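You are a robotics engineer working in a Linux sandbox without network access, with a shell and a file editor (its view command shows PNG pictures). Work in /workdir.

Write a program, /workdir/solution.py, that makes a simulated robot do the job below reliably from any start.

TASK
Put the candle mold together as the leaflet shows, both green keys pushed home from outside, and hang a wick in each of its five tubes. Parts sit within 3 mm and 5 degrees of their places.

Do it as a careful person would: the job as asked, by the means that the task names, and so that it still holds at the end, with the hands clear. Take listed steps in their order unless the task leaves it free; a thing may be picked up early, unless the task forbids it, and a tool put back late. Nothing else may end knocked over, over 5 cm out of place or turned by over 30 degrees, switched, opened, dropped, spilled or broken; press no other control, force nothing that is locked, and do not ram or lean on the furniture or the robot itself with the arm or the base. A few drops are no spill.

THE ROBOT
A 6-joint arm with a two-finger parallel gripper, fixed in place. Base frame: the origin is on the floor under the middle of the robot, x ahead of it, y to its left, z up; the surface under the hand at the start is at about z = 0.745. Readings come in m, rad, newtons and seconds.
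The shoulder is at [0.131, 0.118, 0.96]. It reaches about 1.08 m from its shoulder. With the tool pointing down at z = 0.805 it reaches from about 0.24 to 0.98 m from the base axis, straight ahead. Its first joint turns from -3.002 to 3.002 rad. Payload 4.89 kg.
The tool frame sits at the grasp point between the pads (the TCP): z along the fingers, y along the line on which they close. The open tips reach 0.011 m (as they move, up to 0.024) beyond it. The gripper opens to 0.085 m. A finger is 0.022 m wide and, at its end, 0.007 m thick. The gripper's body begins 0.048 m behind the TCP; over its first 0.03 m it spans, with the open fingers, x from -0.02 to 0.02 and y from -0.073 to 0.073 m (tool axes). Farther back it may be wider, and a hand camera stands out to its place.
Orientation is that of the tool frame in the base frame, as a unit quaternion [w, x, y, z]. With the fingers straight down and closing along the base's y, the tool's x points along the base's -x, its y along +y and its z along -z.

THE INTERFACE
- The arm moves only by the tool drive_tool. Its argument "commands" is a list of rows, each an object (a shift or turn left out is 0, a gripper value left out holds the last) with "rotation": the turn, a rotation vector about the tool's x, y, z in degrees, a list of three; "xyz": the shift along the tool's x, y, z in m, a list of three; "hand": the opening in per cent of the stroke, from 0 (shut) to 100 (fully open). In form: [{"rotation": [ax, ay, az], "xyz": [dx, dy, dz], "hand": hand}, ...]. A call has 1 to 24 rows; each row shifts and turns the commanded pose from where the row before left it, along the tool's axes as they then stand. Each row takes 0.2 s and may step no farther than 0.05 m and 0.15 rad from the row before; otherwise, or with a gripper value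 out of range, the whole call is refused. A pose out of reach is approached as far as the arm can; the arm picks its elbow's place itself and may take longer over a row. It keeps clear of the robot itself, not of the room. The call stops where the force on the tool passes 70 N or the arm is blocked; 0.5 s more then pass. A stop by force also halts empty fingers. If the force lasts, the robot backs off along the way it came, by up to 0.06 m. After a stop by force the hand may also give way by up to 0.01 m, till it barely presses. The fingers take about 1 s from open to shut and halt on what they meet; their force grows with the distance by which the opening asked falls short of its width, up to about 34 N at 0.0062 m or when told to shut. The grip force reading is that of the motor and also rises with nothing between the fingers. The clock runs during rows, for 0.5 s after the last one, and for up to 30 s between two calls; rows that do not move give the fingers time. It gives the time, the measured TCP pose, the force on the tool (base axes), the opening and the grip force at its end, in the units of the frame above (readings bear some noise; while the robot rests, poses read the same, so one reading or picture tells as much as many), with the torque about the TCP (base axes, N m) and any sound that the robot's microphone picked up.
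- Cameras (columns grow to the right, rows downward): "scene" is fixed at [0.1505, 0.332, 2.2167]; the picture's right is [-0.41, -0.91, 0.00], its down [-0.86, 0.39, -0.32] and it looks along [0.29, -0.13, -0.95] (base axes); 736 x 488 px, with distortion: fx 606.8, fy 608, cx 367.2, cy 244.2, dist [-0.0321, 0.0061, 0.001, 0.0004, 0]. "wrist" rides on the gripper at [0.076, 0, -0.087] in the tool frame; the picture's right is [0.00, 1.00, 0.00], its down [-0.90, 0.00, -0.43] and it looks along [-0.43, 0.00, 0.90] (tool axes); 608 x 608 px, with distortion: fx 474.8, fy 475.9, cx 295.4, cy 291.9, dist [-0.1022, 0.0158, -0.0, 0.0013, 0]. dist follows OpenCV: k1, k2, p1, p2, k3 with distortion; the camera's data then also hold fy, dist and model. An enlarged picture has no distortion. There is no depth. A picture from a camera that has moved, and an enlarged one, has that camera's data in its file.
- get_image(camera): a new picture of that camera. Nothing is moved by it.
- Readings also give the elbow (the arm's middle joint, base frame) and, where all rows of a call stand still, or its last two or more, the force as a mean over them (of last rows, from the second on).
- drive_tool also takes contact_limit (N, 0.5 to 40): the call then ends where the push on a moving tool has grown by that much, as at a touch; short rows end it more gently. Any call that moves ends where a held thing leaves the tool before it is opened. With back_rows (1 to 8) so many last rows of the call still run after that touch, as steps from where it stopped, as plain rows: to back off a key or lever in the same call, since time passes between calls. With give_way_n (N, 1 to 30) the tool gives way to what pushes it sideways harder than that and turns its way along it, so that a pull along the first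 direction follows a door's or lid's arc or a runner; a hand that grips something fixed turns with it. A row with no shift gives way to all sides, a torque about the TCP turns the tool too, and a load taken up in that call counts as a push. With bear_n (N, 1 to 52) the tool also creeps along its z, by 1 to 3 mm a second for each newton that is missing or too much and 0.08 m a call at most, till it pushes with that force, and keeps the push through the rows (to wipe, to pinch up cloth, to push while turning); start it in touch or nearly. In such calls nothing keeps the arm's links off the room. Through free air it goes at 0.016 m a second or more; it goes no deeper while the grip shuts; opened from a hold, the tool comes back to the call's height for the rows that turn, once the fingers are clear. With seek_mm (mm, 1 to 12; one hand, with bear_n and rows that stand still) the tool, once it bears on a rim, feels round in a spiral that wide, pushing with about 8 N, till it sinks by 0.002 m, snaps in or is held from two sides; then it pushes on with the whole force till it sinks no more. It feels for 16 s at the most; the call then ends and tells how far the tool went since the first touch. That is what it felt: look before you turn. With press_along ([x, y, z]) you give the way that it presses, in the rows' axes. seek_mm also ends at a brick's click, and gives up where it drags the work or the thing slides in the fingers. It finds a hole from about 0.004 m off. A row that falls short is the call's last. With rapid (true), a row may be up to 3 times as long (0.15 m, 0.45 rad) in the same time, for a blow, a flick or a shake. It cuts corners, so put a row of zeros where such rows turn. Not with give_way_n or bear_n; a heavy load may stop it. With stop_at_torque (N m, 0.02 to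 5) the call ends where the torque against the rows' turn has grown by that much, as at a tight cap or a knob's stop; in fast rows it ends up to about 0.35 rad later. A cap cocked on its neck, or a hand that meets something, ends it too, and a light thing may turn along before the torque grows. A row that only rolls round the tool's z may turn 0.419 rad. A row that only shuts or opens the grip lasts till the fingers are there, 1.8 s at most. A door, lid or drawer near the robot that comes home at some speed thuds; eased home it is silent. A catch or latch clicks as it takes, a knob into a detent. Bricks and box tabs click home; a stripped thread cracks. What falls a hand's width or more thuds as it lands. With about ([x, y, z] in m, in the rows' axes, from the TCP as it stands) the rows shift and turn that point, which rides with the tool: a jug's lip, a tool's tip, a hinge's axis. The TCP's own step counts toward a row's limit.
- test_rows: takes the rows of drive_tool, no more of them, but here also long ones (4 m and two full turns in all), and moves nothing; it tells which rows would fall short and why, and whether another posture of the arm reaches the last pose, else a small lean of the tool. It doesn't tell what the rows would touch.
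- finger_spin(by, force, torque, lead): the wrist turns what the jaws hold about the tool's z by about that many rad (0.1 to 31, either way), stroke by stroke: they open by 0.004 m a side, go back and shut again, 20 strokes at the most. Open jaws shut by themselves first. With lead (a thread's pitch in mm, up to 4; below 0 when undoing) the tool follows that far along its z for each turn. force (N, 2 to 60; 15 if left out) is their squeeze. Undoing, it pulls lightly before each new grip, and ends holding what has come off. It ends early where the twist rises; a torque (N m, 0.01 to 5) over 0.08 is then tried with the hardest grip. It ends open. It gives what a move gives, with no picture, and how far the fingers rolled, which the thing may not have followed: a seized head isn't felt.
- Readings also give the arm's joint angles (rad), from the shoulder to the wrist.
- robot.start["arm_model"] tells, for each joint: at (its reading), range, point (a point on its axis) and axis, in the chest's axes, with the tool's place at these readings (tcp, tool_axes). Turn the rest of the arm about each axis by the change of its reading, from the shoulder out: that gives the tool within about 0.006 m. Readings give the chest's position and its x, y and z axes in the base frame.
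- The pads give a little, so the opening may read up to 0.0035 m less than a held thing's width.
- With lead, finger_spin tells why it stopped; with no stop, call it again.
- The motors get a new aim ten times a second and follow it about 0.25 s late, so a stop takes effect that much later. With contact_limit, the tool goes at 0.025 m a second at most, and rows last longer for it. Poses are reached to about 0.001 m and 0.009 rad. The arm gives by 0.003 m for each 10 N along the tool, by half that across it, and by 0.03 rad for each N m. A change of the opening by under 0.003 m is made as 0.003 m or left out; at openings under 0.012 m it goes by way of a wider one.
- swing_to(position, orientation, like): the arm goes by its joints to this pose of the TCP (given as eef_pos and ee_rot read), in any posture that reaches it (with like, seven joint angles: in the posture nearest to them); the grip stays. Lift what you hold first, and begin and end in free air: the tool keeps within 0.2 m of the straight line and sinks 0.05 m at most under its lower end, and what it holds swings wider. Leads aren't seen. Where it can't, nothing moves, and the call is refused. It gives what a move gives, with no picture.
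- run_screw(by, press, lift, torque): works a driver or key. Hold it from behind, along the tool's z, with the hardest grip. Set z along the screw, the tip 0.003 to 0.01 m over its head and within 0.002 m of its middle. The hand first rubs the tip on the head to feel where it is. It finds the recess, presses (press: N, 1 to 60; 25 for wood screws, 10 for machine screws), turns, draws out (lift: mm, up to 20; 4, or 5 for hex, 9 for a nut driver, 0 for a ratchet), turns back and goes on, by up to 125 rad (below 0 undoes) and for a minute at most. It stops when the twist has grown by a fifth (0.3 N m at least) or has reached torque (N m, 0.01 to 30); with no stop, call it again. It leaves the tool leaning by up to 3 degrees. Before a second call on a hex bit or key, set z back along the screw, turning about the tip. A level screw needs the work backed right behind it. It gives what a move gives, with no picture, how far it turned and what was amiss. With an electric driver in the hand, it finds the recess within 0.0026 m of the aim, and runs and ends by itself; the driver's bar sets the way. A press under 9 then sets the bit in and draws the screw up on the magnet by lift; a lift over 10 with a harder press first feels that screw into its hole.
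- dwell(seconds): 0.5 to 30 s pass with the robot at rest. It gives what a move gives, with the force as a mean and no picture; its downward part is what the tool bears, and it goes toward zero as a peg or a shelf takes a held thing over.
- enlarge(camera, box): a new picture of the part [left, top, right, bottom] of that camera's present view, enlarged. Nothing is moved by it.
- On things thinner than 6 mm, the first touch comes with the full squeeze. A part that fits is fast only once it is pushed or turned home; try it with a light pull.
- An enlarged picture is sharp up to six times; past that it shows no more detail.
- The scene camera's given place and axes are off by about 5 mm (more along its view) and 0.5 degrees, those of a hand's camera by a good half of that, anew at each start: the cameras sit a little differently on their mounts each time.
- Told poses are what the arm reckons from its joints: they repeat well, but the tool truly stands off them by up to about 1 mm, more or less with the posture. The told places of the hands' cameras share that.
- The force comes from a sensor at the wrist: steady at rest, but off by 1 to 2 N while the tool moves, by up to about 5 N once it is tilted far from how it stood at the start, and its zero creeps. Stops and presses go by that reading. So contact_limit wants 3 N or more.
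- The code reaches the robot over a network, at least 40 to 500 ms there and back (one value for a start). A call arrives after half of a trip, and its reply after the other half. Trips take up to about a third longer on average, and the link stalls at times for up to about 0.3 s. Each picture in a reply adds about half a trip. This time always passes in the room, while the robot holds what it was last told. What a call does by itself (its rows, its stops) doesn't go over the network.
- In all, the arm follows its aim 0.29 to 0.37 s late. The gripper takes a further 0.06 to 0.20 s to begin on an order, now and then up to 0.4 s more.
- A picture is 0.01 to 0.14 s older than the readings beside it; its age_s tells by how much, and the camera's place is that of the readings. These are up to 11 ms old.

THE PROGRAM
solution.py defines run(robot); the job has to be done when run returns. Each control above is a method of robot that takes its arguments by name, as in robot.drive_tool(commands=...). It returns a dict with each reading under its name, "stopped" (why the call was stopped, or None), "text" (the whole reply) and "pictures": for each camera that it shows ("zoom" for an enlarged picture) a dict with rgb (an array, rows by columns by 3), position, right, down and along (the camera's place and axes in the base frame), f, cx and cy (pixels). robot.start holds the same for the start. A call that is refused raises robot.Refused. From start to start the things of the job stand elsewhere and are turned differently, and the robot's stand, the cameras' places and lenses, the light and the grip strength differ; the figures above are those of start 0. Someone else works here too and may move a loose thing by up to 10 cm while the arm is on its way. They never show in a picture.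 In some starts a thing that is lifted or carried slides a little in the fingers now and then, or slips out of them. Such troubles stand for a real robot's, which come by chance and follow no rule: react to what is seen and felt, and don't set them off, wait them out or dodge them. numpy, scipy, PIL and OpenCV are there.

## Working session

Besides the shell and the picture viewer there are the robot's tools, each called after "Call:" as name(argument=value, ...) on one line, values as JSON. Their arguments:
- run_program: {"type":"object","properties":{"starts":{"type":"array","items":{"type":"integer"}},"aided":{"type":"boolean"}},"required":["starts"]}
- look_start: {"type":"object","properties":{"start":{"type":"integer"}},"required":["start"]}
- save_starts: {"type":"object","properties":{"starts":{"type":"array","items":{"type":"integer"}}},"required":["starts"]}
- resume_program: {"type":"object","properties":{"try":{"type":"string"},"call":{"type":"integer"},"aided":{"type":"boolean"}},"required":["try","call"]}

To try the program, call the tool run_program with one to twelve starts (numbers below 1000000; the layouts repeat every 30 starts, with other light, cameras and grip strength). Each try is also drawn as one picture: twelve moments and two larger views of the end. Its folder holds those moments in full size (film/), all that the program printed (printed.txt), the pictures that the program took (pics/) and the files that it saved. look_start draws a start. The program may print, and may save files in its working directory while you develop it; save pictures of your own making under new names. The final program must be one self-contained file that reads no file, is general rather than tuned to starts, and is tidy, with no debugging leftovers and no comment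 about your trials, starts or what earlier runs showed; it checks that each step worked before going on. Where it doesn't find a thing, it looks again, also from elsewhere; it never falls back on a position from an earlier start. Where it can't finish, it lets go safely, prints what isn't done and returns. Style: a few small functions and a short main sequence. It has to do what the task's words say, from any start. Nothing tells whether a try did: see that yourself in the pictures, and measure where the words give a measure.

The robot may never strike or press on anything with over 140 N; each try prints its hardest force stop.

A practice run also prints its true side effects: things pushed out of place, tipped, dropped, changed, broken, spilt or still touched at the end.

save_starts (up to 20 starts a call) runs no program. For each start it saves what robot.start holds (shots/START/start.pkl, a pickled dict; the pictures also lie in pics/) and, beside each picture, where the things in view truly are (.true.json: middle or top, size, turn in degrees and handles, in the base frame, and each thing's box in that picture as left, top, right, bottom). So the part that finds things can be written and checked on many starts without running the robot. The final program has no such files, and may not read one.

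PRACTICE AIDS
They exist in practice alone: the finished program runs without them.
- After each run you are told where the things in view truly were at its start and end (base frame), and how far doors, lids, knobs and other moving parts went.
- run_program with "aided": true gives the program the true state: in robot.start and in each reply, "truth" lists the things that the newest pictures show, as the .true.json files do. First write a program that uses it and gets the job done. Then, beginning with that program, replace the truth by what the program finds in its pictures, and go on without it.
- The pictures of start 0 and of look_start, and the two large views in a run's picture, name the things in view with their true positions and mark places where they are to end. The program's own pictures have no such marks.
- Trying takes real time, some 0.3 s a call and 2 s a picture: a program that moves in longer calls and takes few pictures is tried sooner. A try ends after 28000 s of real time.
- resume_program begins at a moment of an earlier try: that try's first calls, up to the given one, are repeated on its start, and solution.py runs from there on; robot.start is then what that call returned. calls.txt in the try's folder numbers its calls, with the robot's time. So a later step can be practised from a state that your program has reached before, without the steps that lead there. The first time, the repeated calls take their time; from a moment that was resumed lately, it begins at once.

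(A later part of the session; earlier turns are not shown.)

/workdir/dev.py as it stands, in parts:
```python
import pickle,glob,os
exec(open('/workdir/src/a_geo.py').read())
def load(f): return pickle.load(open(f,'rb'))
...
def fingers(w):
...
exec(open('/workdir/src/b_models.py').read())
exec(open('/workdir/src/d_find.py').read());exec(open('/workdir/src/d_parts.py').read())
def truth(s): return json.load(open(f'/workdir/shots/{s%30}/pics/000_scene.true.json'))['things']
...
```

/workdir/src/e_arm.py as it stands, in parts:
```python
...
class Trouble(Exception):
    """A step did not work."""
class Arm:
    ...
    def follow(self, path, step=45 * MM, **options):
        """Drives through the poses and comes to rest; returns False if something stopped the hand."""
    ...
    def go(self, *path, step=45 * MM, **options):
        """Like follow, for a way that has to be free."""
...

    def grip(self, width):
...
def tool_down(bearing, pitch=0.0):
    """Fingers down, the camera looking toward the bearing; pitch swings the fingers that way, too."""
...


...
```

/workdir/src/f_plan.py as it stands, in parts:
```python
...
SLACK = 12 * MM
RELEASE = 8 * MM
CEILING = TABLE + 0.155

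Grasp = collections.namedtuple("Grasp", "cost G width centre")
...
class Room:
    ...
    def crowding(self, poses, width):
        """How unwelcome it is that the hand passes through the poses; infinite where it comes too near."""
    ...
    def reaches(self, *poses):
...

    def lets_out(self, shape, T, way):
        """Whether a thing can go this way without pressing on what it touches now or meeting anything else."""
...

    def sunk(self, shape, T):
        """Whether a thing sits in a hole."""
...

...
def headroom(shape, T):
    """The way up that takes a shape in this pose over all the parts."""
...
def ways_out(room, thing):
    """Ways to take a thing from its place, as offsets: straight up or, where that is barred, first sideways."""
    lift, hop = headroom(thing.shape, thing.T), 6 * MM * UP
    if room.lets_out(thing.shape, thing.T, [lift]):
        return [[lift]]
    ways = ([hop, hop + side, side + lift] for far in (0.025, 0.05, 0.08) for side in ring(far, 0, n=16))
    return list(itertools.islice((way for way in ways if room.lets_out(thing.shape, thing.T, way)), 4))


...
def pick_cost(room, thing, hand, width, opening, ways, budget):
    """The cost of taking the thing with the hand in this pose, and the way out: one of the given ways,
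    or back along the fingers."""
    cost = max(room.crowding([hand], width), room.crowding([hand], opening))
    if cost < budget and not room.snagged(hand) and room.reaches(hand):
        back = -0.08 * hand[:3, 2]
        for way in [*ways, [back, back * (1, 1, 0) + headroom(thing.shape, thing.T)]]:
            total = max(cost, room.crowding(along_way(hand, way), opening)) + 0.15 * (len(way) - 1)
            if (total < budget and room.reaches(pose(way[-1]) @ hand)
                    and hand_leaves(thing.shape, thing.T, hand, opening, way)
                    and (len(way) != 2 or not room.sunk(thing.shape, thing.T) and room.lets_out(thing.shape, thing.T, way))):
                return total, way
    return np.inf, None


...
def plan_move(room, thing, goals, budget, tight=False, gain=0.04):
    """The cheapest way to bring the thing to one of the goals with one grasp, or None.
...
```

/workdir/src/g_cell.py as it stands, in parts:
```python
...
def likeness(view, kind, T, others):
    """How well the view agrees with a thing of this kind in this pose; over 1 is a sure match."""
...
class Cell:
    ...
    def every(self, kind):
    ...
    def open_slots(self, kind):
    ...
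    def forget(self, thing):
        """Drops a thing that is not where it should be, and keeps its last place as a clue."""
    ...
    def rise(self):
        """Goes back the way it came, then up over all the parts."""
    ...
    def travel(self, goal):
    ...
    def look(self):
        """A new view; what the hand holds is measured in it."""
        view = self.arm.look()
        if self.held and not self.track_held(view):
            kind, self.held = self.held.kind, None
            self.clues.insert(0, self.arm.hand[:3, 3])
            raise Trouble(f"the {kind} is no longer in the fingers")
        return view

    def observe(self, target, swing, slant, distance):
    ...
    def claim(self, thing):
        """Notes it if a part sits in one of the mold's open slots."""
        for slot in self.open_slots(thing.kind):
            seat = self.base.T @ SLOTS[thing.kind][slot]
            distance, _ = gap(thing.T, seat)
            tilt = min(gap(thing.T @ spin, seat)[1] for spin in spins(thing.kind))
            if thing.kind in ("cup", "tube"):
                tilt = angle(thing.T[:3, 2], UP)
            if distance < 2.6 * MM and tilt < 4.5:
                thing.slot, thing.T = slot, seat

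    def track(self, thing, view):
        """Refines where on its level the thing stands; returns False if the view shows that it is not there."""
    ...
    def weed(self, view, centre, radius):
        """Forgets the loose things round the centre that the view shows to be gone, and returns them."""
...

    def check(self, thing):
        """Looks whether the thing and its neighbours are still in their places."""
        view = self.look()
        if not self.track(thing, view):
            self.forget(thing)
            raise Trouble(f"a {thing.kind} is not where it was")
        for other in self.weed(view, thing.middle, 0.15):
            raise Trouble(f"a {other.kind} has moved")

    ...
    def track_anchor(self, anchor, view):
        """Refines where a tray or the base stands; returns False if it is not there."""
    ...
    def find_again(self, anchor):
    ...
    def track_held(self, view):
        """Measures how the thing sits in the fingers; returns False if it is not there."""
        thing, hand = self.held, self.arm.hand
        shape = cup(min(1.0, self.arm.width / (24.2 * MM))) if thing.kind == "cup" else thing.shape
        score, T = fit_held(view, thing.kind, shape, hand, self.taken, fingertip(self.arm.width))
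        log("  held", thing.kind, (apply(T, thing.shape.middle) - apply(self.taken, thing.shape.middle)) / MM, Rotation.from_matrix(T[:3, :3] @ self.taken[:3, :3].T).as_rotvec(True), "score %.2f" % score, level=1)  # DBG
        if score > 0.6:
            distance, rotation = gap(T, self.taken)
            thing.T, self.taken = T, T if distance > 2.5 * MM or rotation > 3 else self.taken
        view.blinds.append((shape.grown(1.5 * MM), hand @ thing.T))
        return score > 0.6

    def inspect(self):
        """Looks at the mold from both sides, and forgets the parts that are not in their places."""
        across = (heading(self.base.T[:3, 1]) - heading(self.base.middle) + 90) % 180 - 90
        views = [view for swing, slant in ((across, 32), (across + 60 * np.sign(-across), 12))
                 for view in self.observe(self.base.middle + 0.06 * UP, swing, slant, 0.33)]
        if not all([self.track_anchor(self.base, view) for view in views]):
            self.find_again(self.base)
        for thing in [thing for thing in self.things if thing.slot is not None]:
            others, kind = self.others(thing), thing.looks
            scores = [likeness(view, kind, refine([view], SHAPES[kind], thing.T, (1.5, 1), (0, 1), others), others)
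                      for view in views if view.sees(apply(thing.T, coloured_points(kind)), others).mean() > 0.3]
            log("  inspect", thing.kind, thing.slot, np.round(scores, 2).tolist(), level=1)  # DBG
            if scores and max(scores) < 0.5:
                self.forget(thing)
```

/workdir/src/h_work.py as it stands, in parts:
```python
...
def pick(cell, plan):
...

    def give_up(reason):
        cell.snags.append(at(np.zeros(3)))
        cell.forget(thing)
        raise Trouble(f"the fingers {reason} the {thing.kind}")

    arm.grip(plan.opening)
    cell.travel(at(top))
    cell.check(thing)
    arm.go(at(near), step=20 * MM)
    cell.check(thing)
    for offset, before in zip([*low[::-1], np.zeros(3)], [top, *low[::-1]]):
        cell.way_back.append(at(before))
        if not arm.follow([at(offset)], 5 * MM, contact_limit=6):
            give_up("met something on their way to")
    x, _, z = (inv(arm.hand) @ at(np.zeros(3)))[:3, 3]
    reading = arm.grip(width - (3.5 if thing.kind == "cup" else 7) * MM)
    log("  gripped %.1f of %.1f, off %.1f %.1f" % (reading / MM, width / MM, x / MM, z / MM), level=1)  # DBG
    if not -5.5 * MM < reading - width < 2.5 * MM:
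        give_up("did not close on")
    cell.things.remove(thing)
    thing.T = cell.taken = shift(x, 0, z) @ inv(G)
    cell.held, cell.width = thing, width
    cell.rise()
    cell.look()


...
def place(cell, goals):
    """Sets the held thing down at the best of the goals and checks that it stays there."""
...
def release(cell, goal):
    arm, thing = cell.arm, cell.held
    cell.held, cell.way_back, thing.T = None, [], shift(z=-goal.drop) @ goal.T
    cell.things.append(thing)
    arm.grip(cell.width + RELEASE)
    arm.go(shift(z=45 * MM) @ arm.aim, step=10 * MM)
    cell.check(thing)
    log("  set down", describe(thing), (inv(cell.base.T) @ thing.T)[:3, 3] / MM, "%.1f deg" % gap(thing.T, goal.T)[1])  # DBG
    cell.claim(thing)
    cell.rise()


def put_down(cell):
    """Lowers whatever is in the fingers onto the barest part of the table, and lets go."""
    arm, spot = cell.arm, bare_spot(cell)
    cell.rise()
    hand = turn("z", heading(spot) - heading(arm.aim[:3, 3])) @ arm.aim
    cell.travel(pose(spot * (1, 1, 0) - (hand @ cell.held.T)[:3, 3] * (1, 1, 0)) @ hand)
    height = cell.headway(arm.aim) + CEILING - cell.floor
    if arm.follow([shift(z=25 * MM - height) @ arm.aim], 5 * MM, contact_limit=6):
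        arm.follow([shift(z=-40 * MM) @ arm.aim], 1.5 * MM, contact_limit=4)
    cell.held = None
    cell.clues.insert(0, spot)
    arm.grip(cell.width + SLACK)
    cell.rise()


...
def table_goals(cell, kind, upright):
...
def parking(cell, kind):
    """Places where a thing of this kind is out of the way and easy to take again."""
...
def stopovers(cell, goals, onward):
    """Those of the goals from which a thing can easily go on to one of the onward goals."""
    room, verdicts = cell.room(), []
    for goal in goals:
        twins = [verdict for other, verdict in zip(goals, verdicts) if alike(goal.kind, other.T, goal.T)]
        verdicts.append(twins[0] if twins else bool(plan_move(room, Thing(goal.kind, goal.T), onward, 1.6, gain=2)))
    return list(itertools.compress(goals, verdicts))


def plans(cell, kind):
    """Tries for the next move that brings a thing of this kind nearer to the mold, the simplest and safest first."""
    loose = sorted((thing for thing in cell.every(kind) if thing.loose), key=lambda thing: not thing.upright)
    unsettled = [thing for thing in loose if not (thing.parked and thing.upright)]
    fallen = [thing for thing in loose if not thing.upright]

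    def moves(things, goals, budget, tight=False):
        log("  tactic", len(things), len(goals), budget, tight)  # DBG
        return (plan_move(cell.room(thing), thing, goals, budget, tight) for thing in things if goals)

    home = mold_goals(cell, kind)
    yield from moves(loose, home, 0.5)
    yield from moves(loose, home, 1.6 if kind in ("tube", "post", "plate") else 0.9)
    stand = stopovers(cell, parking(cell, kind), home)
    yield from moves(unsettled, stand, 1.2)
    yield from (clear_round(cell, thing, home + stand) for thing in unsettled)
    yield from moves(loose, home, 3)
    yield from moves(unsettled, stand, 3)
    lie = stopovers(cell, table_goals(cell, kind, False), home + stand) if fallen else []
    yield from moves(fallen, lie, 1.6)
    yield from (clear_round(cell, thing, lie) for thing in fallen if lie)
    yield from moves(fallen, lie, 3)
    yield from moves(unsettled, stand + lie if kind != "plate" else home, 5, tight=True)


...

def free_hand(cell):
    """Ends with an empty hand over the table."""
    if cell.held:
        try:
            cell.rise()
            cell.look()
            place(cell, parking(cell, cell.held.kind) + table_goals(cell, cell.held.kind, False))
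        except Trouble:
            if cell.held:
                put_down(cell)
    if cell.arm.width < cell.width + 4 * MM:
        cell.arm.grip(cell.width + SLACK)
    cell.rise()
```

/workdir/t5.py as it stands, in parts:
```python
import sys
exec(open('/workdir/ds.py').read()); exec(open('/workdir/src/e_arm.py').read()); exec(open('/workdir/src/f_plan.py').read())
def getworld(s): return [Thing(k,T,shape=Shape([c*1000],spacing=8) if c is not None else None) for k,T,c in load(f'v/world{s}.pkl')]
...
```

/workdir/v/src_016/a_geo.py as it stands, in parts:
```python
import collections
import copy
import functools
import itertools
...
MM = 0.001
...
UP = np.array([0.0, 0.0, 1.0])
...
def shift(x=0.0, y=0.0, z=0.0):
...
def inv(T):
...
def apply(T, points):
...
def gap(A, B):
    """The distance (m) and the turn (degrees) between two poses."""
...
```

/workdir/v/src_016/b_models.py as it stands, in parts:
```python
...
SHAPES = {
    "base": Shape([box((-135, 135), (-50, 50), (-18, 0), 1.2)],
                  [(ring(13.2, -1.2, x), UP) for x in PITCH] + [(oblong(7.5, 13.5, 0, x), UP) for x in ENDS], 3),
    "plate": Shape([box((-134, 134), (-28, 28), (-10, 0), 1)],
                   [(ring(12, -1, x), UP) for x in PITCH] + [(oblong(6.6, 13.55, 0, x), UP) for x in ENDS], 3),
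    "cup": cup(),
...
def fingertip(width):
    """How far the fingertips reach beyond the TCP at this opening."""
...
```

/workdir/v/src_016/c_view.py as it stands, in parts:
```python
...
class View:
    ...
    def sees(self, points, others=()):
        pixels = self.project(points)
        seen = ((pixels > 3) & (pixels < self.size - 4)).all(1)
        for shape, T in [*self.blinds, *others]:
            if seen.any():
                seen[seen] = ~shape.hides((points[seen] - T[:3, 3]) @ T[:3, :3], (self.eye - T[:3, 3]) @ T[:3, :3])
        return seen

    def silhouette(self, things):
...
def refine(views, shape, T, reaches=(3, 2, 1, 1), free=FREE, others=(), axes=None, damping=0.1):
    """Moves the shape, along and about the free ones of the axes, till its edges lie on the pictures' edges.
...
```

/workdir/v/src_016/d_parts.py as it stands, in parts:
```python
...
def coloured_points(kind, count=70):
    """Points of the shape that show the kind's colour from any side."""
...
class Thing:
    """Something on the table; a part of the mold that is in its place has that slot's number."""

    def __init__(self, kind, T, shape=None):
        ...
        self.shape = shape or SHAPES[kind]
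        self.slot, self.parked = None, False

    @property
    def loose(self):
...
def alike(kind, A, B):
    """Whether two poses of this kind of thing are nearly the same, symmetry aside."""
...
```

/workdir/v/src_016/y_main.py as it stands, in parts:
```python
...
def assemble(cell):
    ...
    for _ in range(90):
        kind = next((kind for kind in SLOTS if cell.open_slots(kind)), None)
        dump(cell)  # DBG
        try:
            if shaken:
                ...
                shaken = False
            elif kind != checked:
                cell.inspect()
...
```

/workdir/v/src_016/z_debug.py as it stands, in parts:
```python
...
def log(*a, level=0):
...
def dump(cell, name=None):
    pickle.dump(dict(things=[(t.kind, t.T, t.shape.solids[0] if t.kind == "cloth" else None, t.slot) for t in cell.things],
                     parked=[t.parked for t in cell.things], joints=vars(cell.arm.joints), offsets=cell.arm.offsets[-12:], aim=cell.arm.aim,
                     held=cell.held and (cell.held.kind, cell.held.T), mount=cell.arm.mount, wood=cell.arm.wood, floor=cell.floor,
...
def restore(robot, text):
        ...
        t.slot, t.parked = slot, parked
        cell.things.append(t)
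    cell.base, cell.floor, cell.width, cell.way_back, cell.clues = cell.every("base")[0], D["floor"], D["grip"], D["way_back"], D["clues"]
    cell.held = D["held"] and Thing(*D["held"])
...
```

```bash
cd /workdir && python3 - <<'E'
def sub(f,a,b,n=1):
    s=open(f).read(); assert s.count(a)>=1,(f,a); open(f,'w').write(s.replace(a,b) if n==0 else s.replace(a,b,n))
F='src/f_plan.py'
sub(F,'''    """Ways to take a thing from its place, as offsets: straight up or, where that is barred, first sideways."""
    lift, hop = headroom(thing.shape, thing.T), 6 * MM * UP
''','''    """Ways to take a thing from its place, as offsets: straight up or, where that is barred, first sideways."""
    lift, hop = headroom(thing.shape, thing.T), 6 * MM * UP
    if thing.kind == "key" and room.sunk(thing.shape, thing.T):
        return [[-0.03 * thing.T[:3, 0], lift - 0.03 * thing.T[:3, 0]]]
''')
sub(F,"""        for way in [*ways, [back, back * (1, 1, 0) + headroom(thing.shape, thing.T)]]:
""","""        backward = [back, back * (1, 1, 0) + headroom(thing.shape, thing.T)]
        for way in ways + ([] if room.sunk(thing.shape, thing.T) else [backward]):
""")
sub(F,"""and (len(way) != 2 or not room.sunk(thing.shape, thing.T) and room.lets_out(thing.shape, thing.T, way))):""","""and (way is not backward or room.lets_out(thing.shape, thing.T, way))):""")
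sub(F,"RELEASE = 8 * MM\n","RELEASE = 8 * MM\nSQUEEZE = 10 * MM\n")

F='src/d_parts.py'
sub(F,'''    """Something on the table; a part of the mold that is in its place has that slot's number."""
''','''    """Something on the table. A part of the mold that is in its place has that slot's number;
    a key that sits in its post may still stand proud of it."""
''')
sub(F,"self.slot, self.parked = None, False\n","self.slot, self.parked = None, False\n        self.proud, self.pushes = None, 0\n")

F='src/g_cell.py'
sub(F,'''        view = self.arm.look()
        if self.held and not self.track_held(view):
            kind, self.held = self.held.kind, None
            self.clues.insert(0, self.arm.hand[:3, 3])
            raise Trouble(f"the {kind} is no longer in the fingers")
        return view
''','''        self.feel()
        view = self.arm.look()
        if self.held and not self.track_held(view):
            raise Trouble(f"the {self.held.kind} has slid in the fingers")
        return view

    def feel(self):
        """Checks that the fingers have not closed on nothing."""
        if self.held and self.arm.width < max(self.width - SQUEEZE, 0) + 2.5 * MM:
            kind, self.held = self.held.kind, None
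            self.clues.insert(0, self.arm.hand[:3, 3])
            raise Trouble(f"the {kind} is no longer in the fingers")
''')
sub(F,'''            distance, _ = gap(thing.T, seat)
            tilt''','''            offset = (inv(seat) @ thing.T)[:3, 3]
            proud = np.clip(-offset[0], 0, 19 * MM) if thing.kind == "key" else 0
            distance = np.linalg.norm(offset + (proud, 0, 0))
            tilt''')
sub(F,'''            if distance < 2.6 * MM and tilt < 4.5:
                thing.slot, thing.T = slot, seat
''','''            if thing.kind == "key" and distance < 4 * MM and tilt < 9:
                thing.slot, thing.T, thing.proud = slot, seat, proud
            elif distance < 2.6 * MM and tilt < 4.5:
                thing.slot, thing.T = slot, seat
''')
sub(F,'''    def check(self, thing):
        """Looks whether the thing and its neighbours are still in their places."""
        view = self.look()
        if not self.track(thing, view):
            self.forget(thing)
            raise Trouble(f"a {thing.kind} is not where it was")
        for other in self.weed(view, thing.middle, 0.15):
''','''    def confirm(self, thing):
        """Looks whether the thing is in its place, and returns the view."""
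        view = self.look()
        if not self.track(thing, view):
            self.forget(thing)
            raise Trouble(f"a {thing.kind} is not where it was")
        return view

    def check(self, thing):
        """Looks whether the thing and its neighbours are still in their places."""
        for other in self.weed(self.confirm(thing), thing.middle, 0.15):
''')
sub(F,'''"""Measures how the thing sits in the fingers; returns False if it is not there."""''','''"""Measures how the thing sits in the fingers; returns False if that cannot be made out."""''')
sub(F,'''        if score > 0.6:
            distance, rotation''','''        seen = score > (0.5 if thing.kind == "tube" else 0.7)
        if seen:
            distance, rotation''')
sub(F,"        return score > 0.6\n","        return seen\n")
s=open(F).read(); a=s.index("        for thing in [thing for thing in self.things if thing.slot is not None]:")
s=s[:a]+'''        for thing in [thing for thing in self.things if thing.slot is not None]:
            others, kind = self.others(thing), thing.looks
            showing = [view for view in views if view.sees(apply(thing.T, coloured_points(kind)), others).mean() > 0.3]
            if not showing or thing.kind == "post" and not self.open_slots("plate"):
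                continue
            T = refine(showing, SHAPES[kind], thing.T, (3, 2, 1) if kind == "key" else (1.5, 1), (0, 1), others)
            proud = -(inv(thing.T) @ T)[0, 3]
            log("  inspect", thing.kind, thing.slot, "%.2f" % max(likeness(view, kind, T, others) for view in showing), (inv(thing.T) @ T)[:2, 3] / MM, level=1)  # DBG
            if max(likeness(view, kind, T, others) for view in showing) < 0.5:
                self.forget(thing)
            elif kind == "key" and proud > 1.8 * MM and thing.pushes < 3:
                thing.proud = proud
'''
open(F,'w').write(s)

F='src/h_work.py'
sub(F,"reading = arm.grip(width - (3.5 if thing.kind == \"cup\" else 7) * MM)","reading = arm.grip(width - SQUEEZE)")
sub(F,"    if not -5.5 * MM < reading - width < 2.5 * MM:","    if not (-7.5 if thing.kind == \"cup\" else -4.5) * MM < reading - width < 2.5 * MM:")
sub(F,"""    arm, thing = cell.arm, cell.held
    cell.held, cell.way_back""","""    arm, thing = cell.arm, cell.held
    cell.feel()
    cell.held, cell.way_back""")
sub(F,"    cell.check(thing)\n    log(\"  set down\"","    cell.confirm(thing)\n    log(\"  set down\"")
sub(F,'''def put_down(cell):''','''def push_home(cell, key):
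    """Pushes a key that sits in its post up to the tenon, from outside, with the side of the shut fingers."""
    arm, room, out = cell.arm, cell.room(key), -key.proud - 6 * MM

    def at(x, z, bearing):
        return key.T @ shift(x - 23.4 * MM, 0, z + 4 * MM + fingertip(0)) @ tool_down(bearing)

    lift = CEILING + 6 * MM - key.T[2, 3]
    bearings = [bearing for bearing in (180, 0) if room.reaches(at(out, 0, bearing), at(out, lift, bearing))]
    if not bearings:
        raise Trouble("the key is out of reach")
    bearing = min(bearings, key=lambda bearing: round(min(room.crowding([at(out, 0, bearing)], 0), 9), 1))
    arm.grip(0)
    cell.travel(at(out, lift, bearing))
    if not cell.track_anchor(cell.base, cell.look()):
        return cell.find_again(cell.base)
    cell.way_back = [at(out, lift, bearing)]
    arm.go(at(out, 25 * MM, bearing), step=20 * MM)
    arm.go(at(out, 0, bearing), step=5 * MM, contact_limit=6)
    arm.follow([at(2.5 * MM, 0, bearing)], 1.5 * MM, contact_limit=5)
    log("  pushed to %.1f" % ((inv(key.T) @ arm.hand)[0, 3] / MM + 23.4), "F", arm.force, arm.stopped or "")  # DBG
    arm.go(at(-4 * MM, 0, bearing), step=1.5 * MM)
    key.proud, key.pushes = None, key.pushes + 1
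    cell.rise()


def put_down(cell):''')
sub(F,'''    """Those of the goals from which a thing can easily go on to one of the onward goals."""
    room, verdicts = cell.room(), []
    for goal in goals:
        twins = [verdict for other, verdict in zip(goals, verdicts) if alike(goal.kind, other.T, goal.T)]
        verdicts.append(twins[0] if twins else bool(plan_move(room, Thing(goal.kind, goal.T), onward, 1.6, gain=2)))
''','''    """Those of the goals from which a thing can go on to one of the onward goals."""
    room, verdicts = cell.room(), []
    for goal in goals:
        thing, budget = Thing(goal.kind, goal.T), 2.4 if goal.kind == "wick" else 1.6
        twins = [verdict for other, verdict in zip(goals, verdicts) if alike(goal.kind, other.T, goal.T)]
        verdicts.append(twins[0] if twins else bool(plan_move(room, thing, onward, budget, gain=budget)))
''')
sub(F,'''    unsettled = [thing for thing in loose if not (thing.parked and thing.upright)]
''','''    loose = [thing for thing in loose if (np.abs(apply(inv(cell.base.T), thing.middle)) < (0.135, 0.045, 1)).all()] or loose
    unsettled = [thing for thing in loose if not (thing.parked and thing.upright)]
''')
s=open(F).read(); a=s.index("def free_hand(")
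s=s[:a]+'''def free_hand(cell):
    """Ends with an empty hand over the table."""
    with contextlib.suppress(Trouble):
        if cell.held:
            cell.rise()
            cell.look()
            place(cell, parking(cell, cell.held.kind) + table_goals(cell, cell.held.kind, False))
    with contextlib.suppress(Trouble):
        cell.feel()
    if cell.held:
        put_down(cell)
    if cell.arm.width < cell.width + 4 * MM:
        cell.arm.grip(cell.width + RELEASE)
    cell.rise()
'''
open(F,'w').write(s)
sub('src/a_geo.py',"import collections\n","import collections\nimport contextlib\n")
F='src/y_main.py'
sub(F,"""        dump(cell)  # DBG
""","""        proud = [key for key in cell.every("key") if key.proud is not None and not cell.open_slots("key")]
        dump(cell)  # DBG
""")
sub(F,"""            elif kind != checked:""","""            elif proud:
                push_home(cell, proud[0])
                checked = "key"
            elif kind != checked:""")
F='src/z_debug.py'
sub(F,"parked=[t.parked for t in cell.things],","parked=[t.parked for t in cell.things], proud=[t.proud for t in cell.things],")
sub(F,"""        cell.things.append(t)
""","""        t.proud = D["proud"][len(cell.things)] if "proud" in D else 0.002 if k == "key" and slot is not None else None
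        cell.things.append(t)
""")
E
./build.sh; sleep 420; cat v/o1.txt v/o2.txt | grep -v "plate" | tail -60
```

```text
mc_1_1 key [619, 118, 770] tilt 90 ['lie 1.3', 'stand 1.4', 'home 0.3'] 84s
mc_1_2 cup [568, 59, 757] tilt 90 ['stand 1.7', 'home 0.1'] 5s
mc_1_3 post [491, 364, 763] tilt 90 ['home 0.9'] 1s
mc_1_4 key [681, 477, 763] tilt 90 ['lie 1.5', 'stand 1.4', 'home 0.3'] 79s
mc_1_5 key [696, 130, 752] tilt 90 ['lie 2.0', 'stand 1.4', 'home 0.3'] 62s
mc_1_6 key [662, -38, 780] tilt 90 ['lie 1.5', 'stand 1.4', 'home 0.3'] 75s
mc_1_7 key [477, 84, 752] tilt 90 ['lie 1.5', 'stand 1.4', 'home 0.3'] 62s
mc_1_8 key [549, -64, 752] tilt 90 ['stand 2.3', 'home 0.3'] 25s
mc_1_9 post [633, 246, 775] tilt 90 ['home 0.9'] 0s
mc_1_10 post [647, 130, 774] tilt 90 ['home 1.2'] 0s
mc_1_11 cup [597, 225, 771] tilt 90 ['tuberack 0.3', 'stand 0.7', 'home 0.1'] 8s
mc_1_12 key [541, -224, 755] tilt 0 ['stand 0.1', 'home 0.4'] 43s
mc_1_13 post [446, -132, 756] tilt 90 ['home 1.1'] 0s
mc_1_14 post [706, 492, 775] tilt 90 ['home 1.2'] 1s
mc_1_15 post [557, 598, 763] tilt 90 ['home 0.8'] 0s
mc_1_16 key [542, 579, 763] tilt 90 ['lie 0.9', 'stand 1.4', 'home 0.3'] 64s
mc_1_17 key [550, 10, 752] tilt 90 ['stand 1.4', 'home 0.3'] 19s
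mc_1_18 key [716, 6, 780] tilt 90 ['lie 1.3', 'stand 1.4', 'home 0.3'] 69s
mc_1_19 post [689, 336, 775] tilt 90 ['lie 1.6', 'home 0.9'] 12s
mc_1_20 key [485, -99, 762] tilt 90 ['stand 1.4', 'home 0.4'] 32s
mc_1_21 key [628, -208, 752] tilt 90 ['lie 0.7', 'stand 1.4', 'home 0.3'] 66s
mc_1_22 cup [671, 502, 765] tilt 180 ['lie 2.0', 'stand 0.6', 'home 0.1'] 19s
mc_1_23 key [579, 178, 762] tilt 90 ['lie 1.1', 'stand 1.4', 'home 0.3'] 67s
mc_1_24 cup [510, 211, 758] tilt 90 ['lie 0.9', 'stand 1.1', 'home 0.1'] 14s
mc_1_25 post [532, 204, 763] tilt 90 ['home 0.9'] 0s
mc_2_3 tube [624, 209, 757] tilt 89 ['home 1.1'] 3s
mc_2_5 tube [617, 228, 757] tilt 89 ['lie 0.5', 'home 1.1'] 89s
mc_2_7 wick [537, -70, 763] tilt 92 ['FAIL'] 4s
mc_2_9 tube [461, 433, 757] tilt 89 ['home 1.1'] 1s
mc_2_10 wick [647, -244, 763] tilt 92 ['FAIL'] 4s
mc_2_13 wick [553, -215, 763] tilt 92 ['home 1.9'] 1s
mc_2_14 tube [717, 266, 757] tilt 89 ['home 1.1'] 2s
mc_2_16 wick [632, 2, 751] tilt 92 ['home 1.9'] 1s
mc_2_17 tube [526, 140, 759] tilt 89 ['lie 0.2', 'home 1.1'] 32s
mc_2_19 tube [594, 294, 769] tilt 89 ['lie 0.1', 'home 1.6'] 138s
mc_2_20 wick [771, -28, 751] tilt 92 ['FAIL'] 3s
mc_2_22 wick [796, -88, 763] tilt 92 ['FAIL'] 5s
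mc_2_24 wick [679, 109, 769] tilt 92 ['FAIL'] 5s
mc_2_26 tube [511, 303, 769] tilt 89 ['home 1.9'] 55s
mc_2_27 wick [639, -60, 752] tilt 92 ['FAIL'] 3s
mc_2_28 wick [776, 23, 751] tilt 92 ['FAIL'] 4s
mc_2_30 wick [769, 123, 769] tilt 92 ['FAIL'] 57s
mc_2_31 tube [692, -144, 770] tilt 89 ['lie 0.5', 'home 1.1'] 25s
mc_2_32 tube [809, 306, 757] tilt 89 ['home 2.3'] 32s
mc_2_35 tube [622, 290, 769] tilt 89 ['home 1.1'] 2s
mc_2_36 wick [787, -73, 753] tilt 92 ['FAIL'] 3s
mc_2_38 wick [718, -315, 762] tilt 92 ['FAIL'] 5s
mc_2_39 tube [740, 347, 769] tilt 89 ['FAIL'] 105s
```

```bash
cd /workdir && pkill -f t9.py; python3 - <<'E'
def sub(f,a,b,n=1):
    s=open(f).read(); assert s.count(a)>=1,(f,a); open(f,'w').write(s.replace(a,b) if n==0 else s.replace(a,b,n))
sub('src/g_cell.py',"max(self.width - SQUEEZE, 0) + 2.5 * MM","max(self.width - SQUEEZE, 0) + 1.5 * MM")
F='src/h_work.py'
sub(F,"""        cell.forget(thing)
        raise Trouble(f"the fingers {reason}""","""        cell.forget(thing)
        arm.grip(plan.opening)
        raise Trouble(f"the fingers {reason}""")
sub(F,"""    if cell.arm.width < cell.width + 4 * MM:
        cell.arm.grip(cell.width + RELEASE)
""","")
E
export OMP_NUM_THREADS=1 OPENBLAS_NUM_THREADS=1; (N=3 timeout 500 python3 t6.py v:mc_2_7 v:mc_2_10 v:mc_2_20 v:mc_2_22 v:mc_2_24 > v/o1.txt 2>&1 &); N=3 timeout 500 python3 t6.py v:mc_2_27 v:mc_2_28 v:mc_2_30 v:mc_2_36 v:mc_2_38; sleep 15; cat v/o1.txt; python3 top.py v:mc_2_7 v:mc_2_10 v:mc_2_20 v:mc_2_22 v:mc_2_24 v:mc_2_28 v:mc_2_30 v:mc_2_36 v:mc_2_39 >/dev/null 2>&1; python3 -c "
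import cv2;i=cv2.imread('/workdir/v/a.png');cv2.imwrite('/workdir/v/a.png',cv2.resize(i,None,fx=0.65,fy=0.65,interpolation=cv2.INTER_AREA))"
```

```text
v:mc_2_27 7s: wick~>lie 0.6, wick~ 1.8 s32, FAIL no wick can be taken (0s)
v:mc_2_28 7s: wick~>lie 0.7, wick~ 2.0 s47, FAIL no wick can be taken (0s)
v:mc_2_30 41s: wick~>lie 0.7 w3 (39s), wick~ 2.1 s47, FAIL no wick can be taken (0s)
v:mc_2_36 7s: wick~>lie 1.0, wick~ 2.0 s47, FAIL no wick can be taken (0s)
v:mc_2_38 8s: FAIL no wick can be taken (8s)
v:mc_2_7 6s: wick~>lie 0.8, wick~ 2.0 s47, FAIL no wick can be taken (0s)
v:mc_2_10 5s: wick~>lie 0.7, wick~ 1.9 s32, FAIL no wick can be taken (0s)
v:mc_2_20 5s: FAIL no wick can be taken (5s)
v:mc_2_22 35s: FAIL no wick can be taken (35s)
v:mc_2_24 9s: FAIL no wick can be taken (9s)
```

View /workdir/v/a.png

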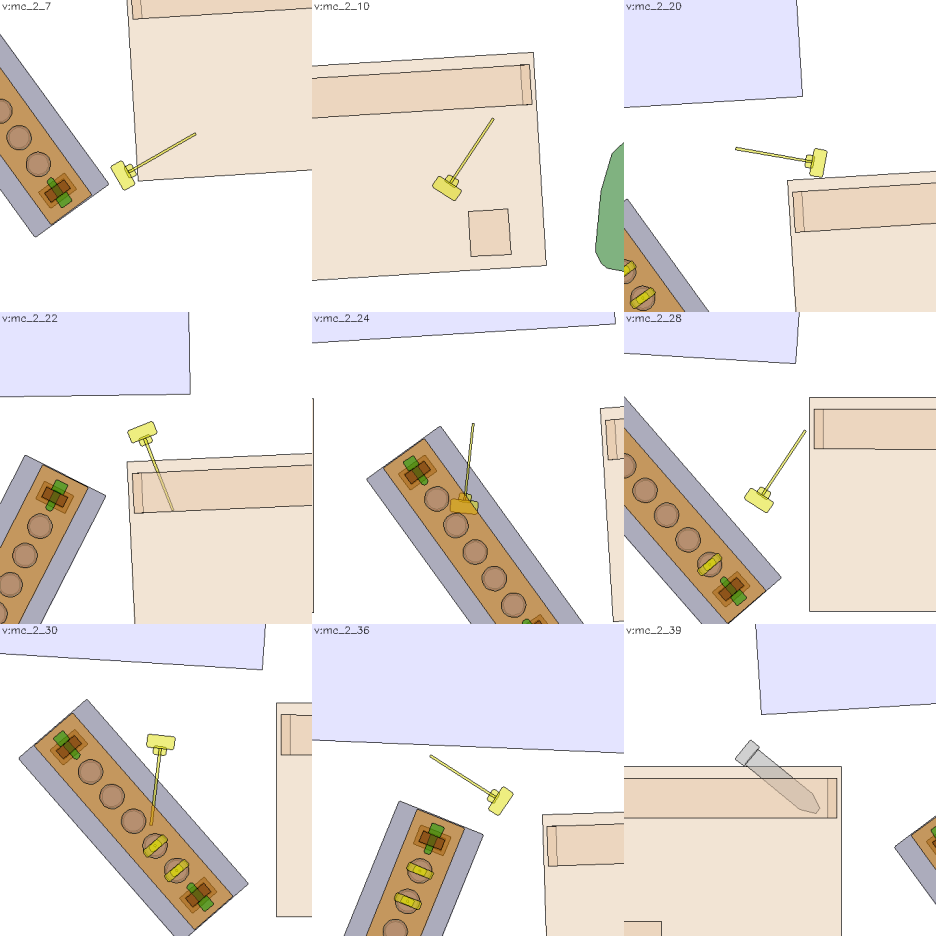

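```bash
cd /workdir && ls && wc -l src/*.py && cat build.sh
```

```text
all.sh
build.sh
collect.py
dev.py
ds.py
lib0.py
log.txt
meas.py
mkres.py
mont.py
pics
pv.py
rd.py
runs
sheet.py
shots
solution.py
src
start0
t.py
t1.py
t2.py
t3.py
t4.py
t5.py
t6.py
t7.py
t8.py
t9.py
top.py
tr.py
v
x1.py
x2.py
x3.py
  172 src/a_geo.py
   90 src/b_models.py
  194 src/c_view.py
   57 src/d_find.py
  288 src/d_parts.py
  143 src/e_arm.py
  321 src/f_plan.py
  332 src/g_cell.py
  266 src/h_work.py
   56 src/y_main.py
   35 src/z_debug.py
 1954 total
#!/bin/bash
# build.sh      -> debug build of solution.py;   build.sh final -> without '# DBG' lines and z_debug.py
cd /workdir
if [ "$1" = final ]; then cat src/[a-y]_*.py | grep -v '# DBG$' > solution.py; else cat src/[a-z]_*.py "$@" > solution.py; fi
python3 -c "import ast;ast.parse(open('/workdir/solution.py').read())"; python3 -m pyflakes solution.py 2>/dev/null
```

```bash
cd /workdir && ./build.sh && cat src/a_geo.py src/b_models.py src/c_view.py
```

```text
(no output)
```

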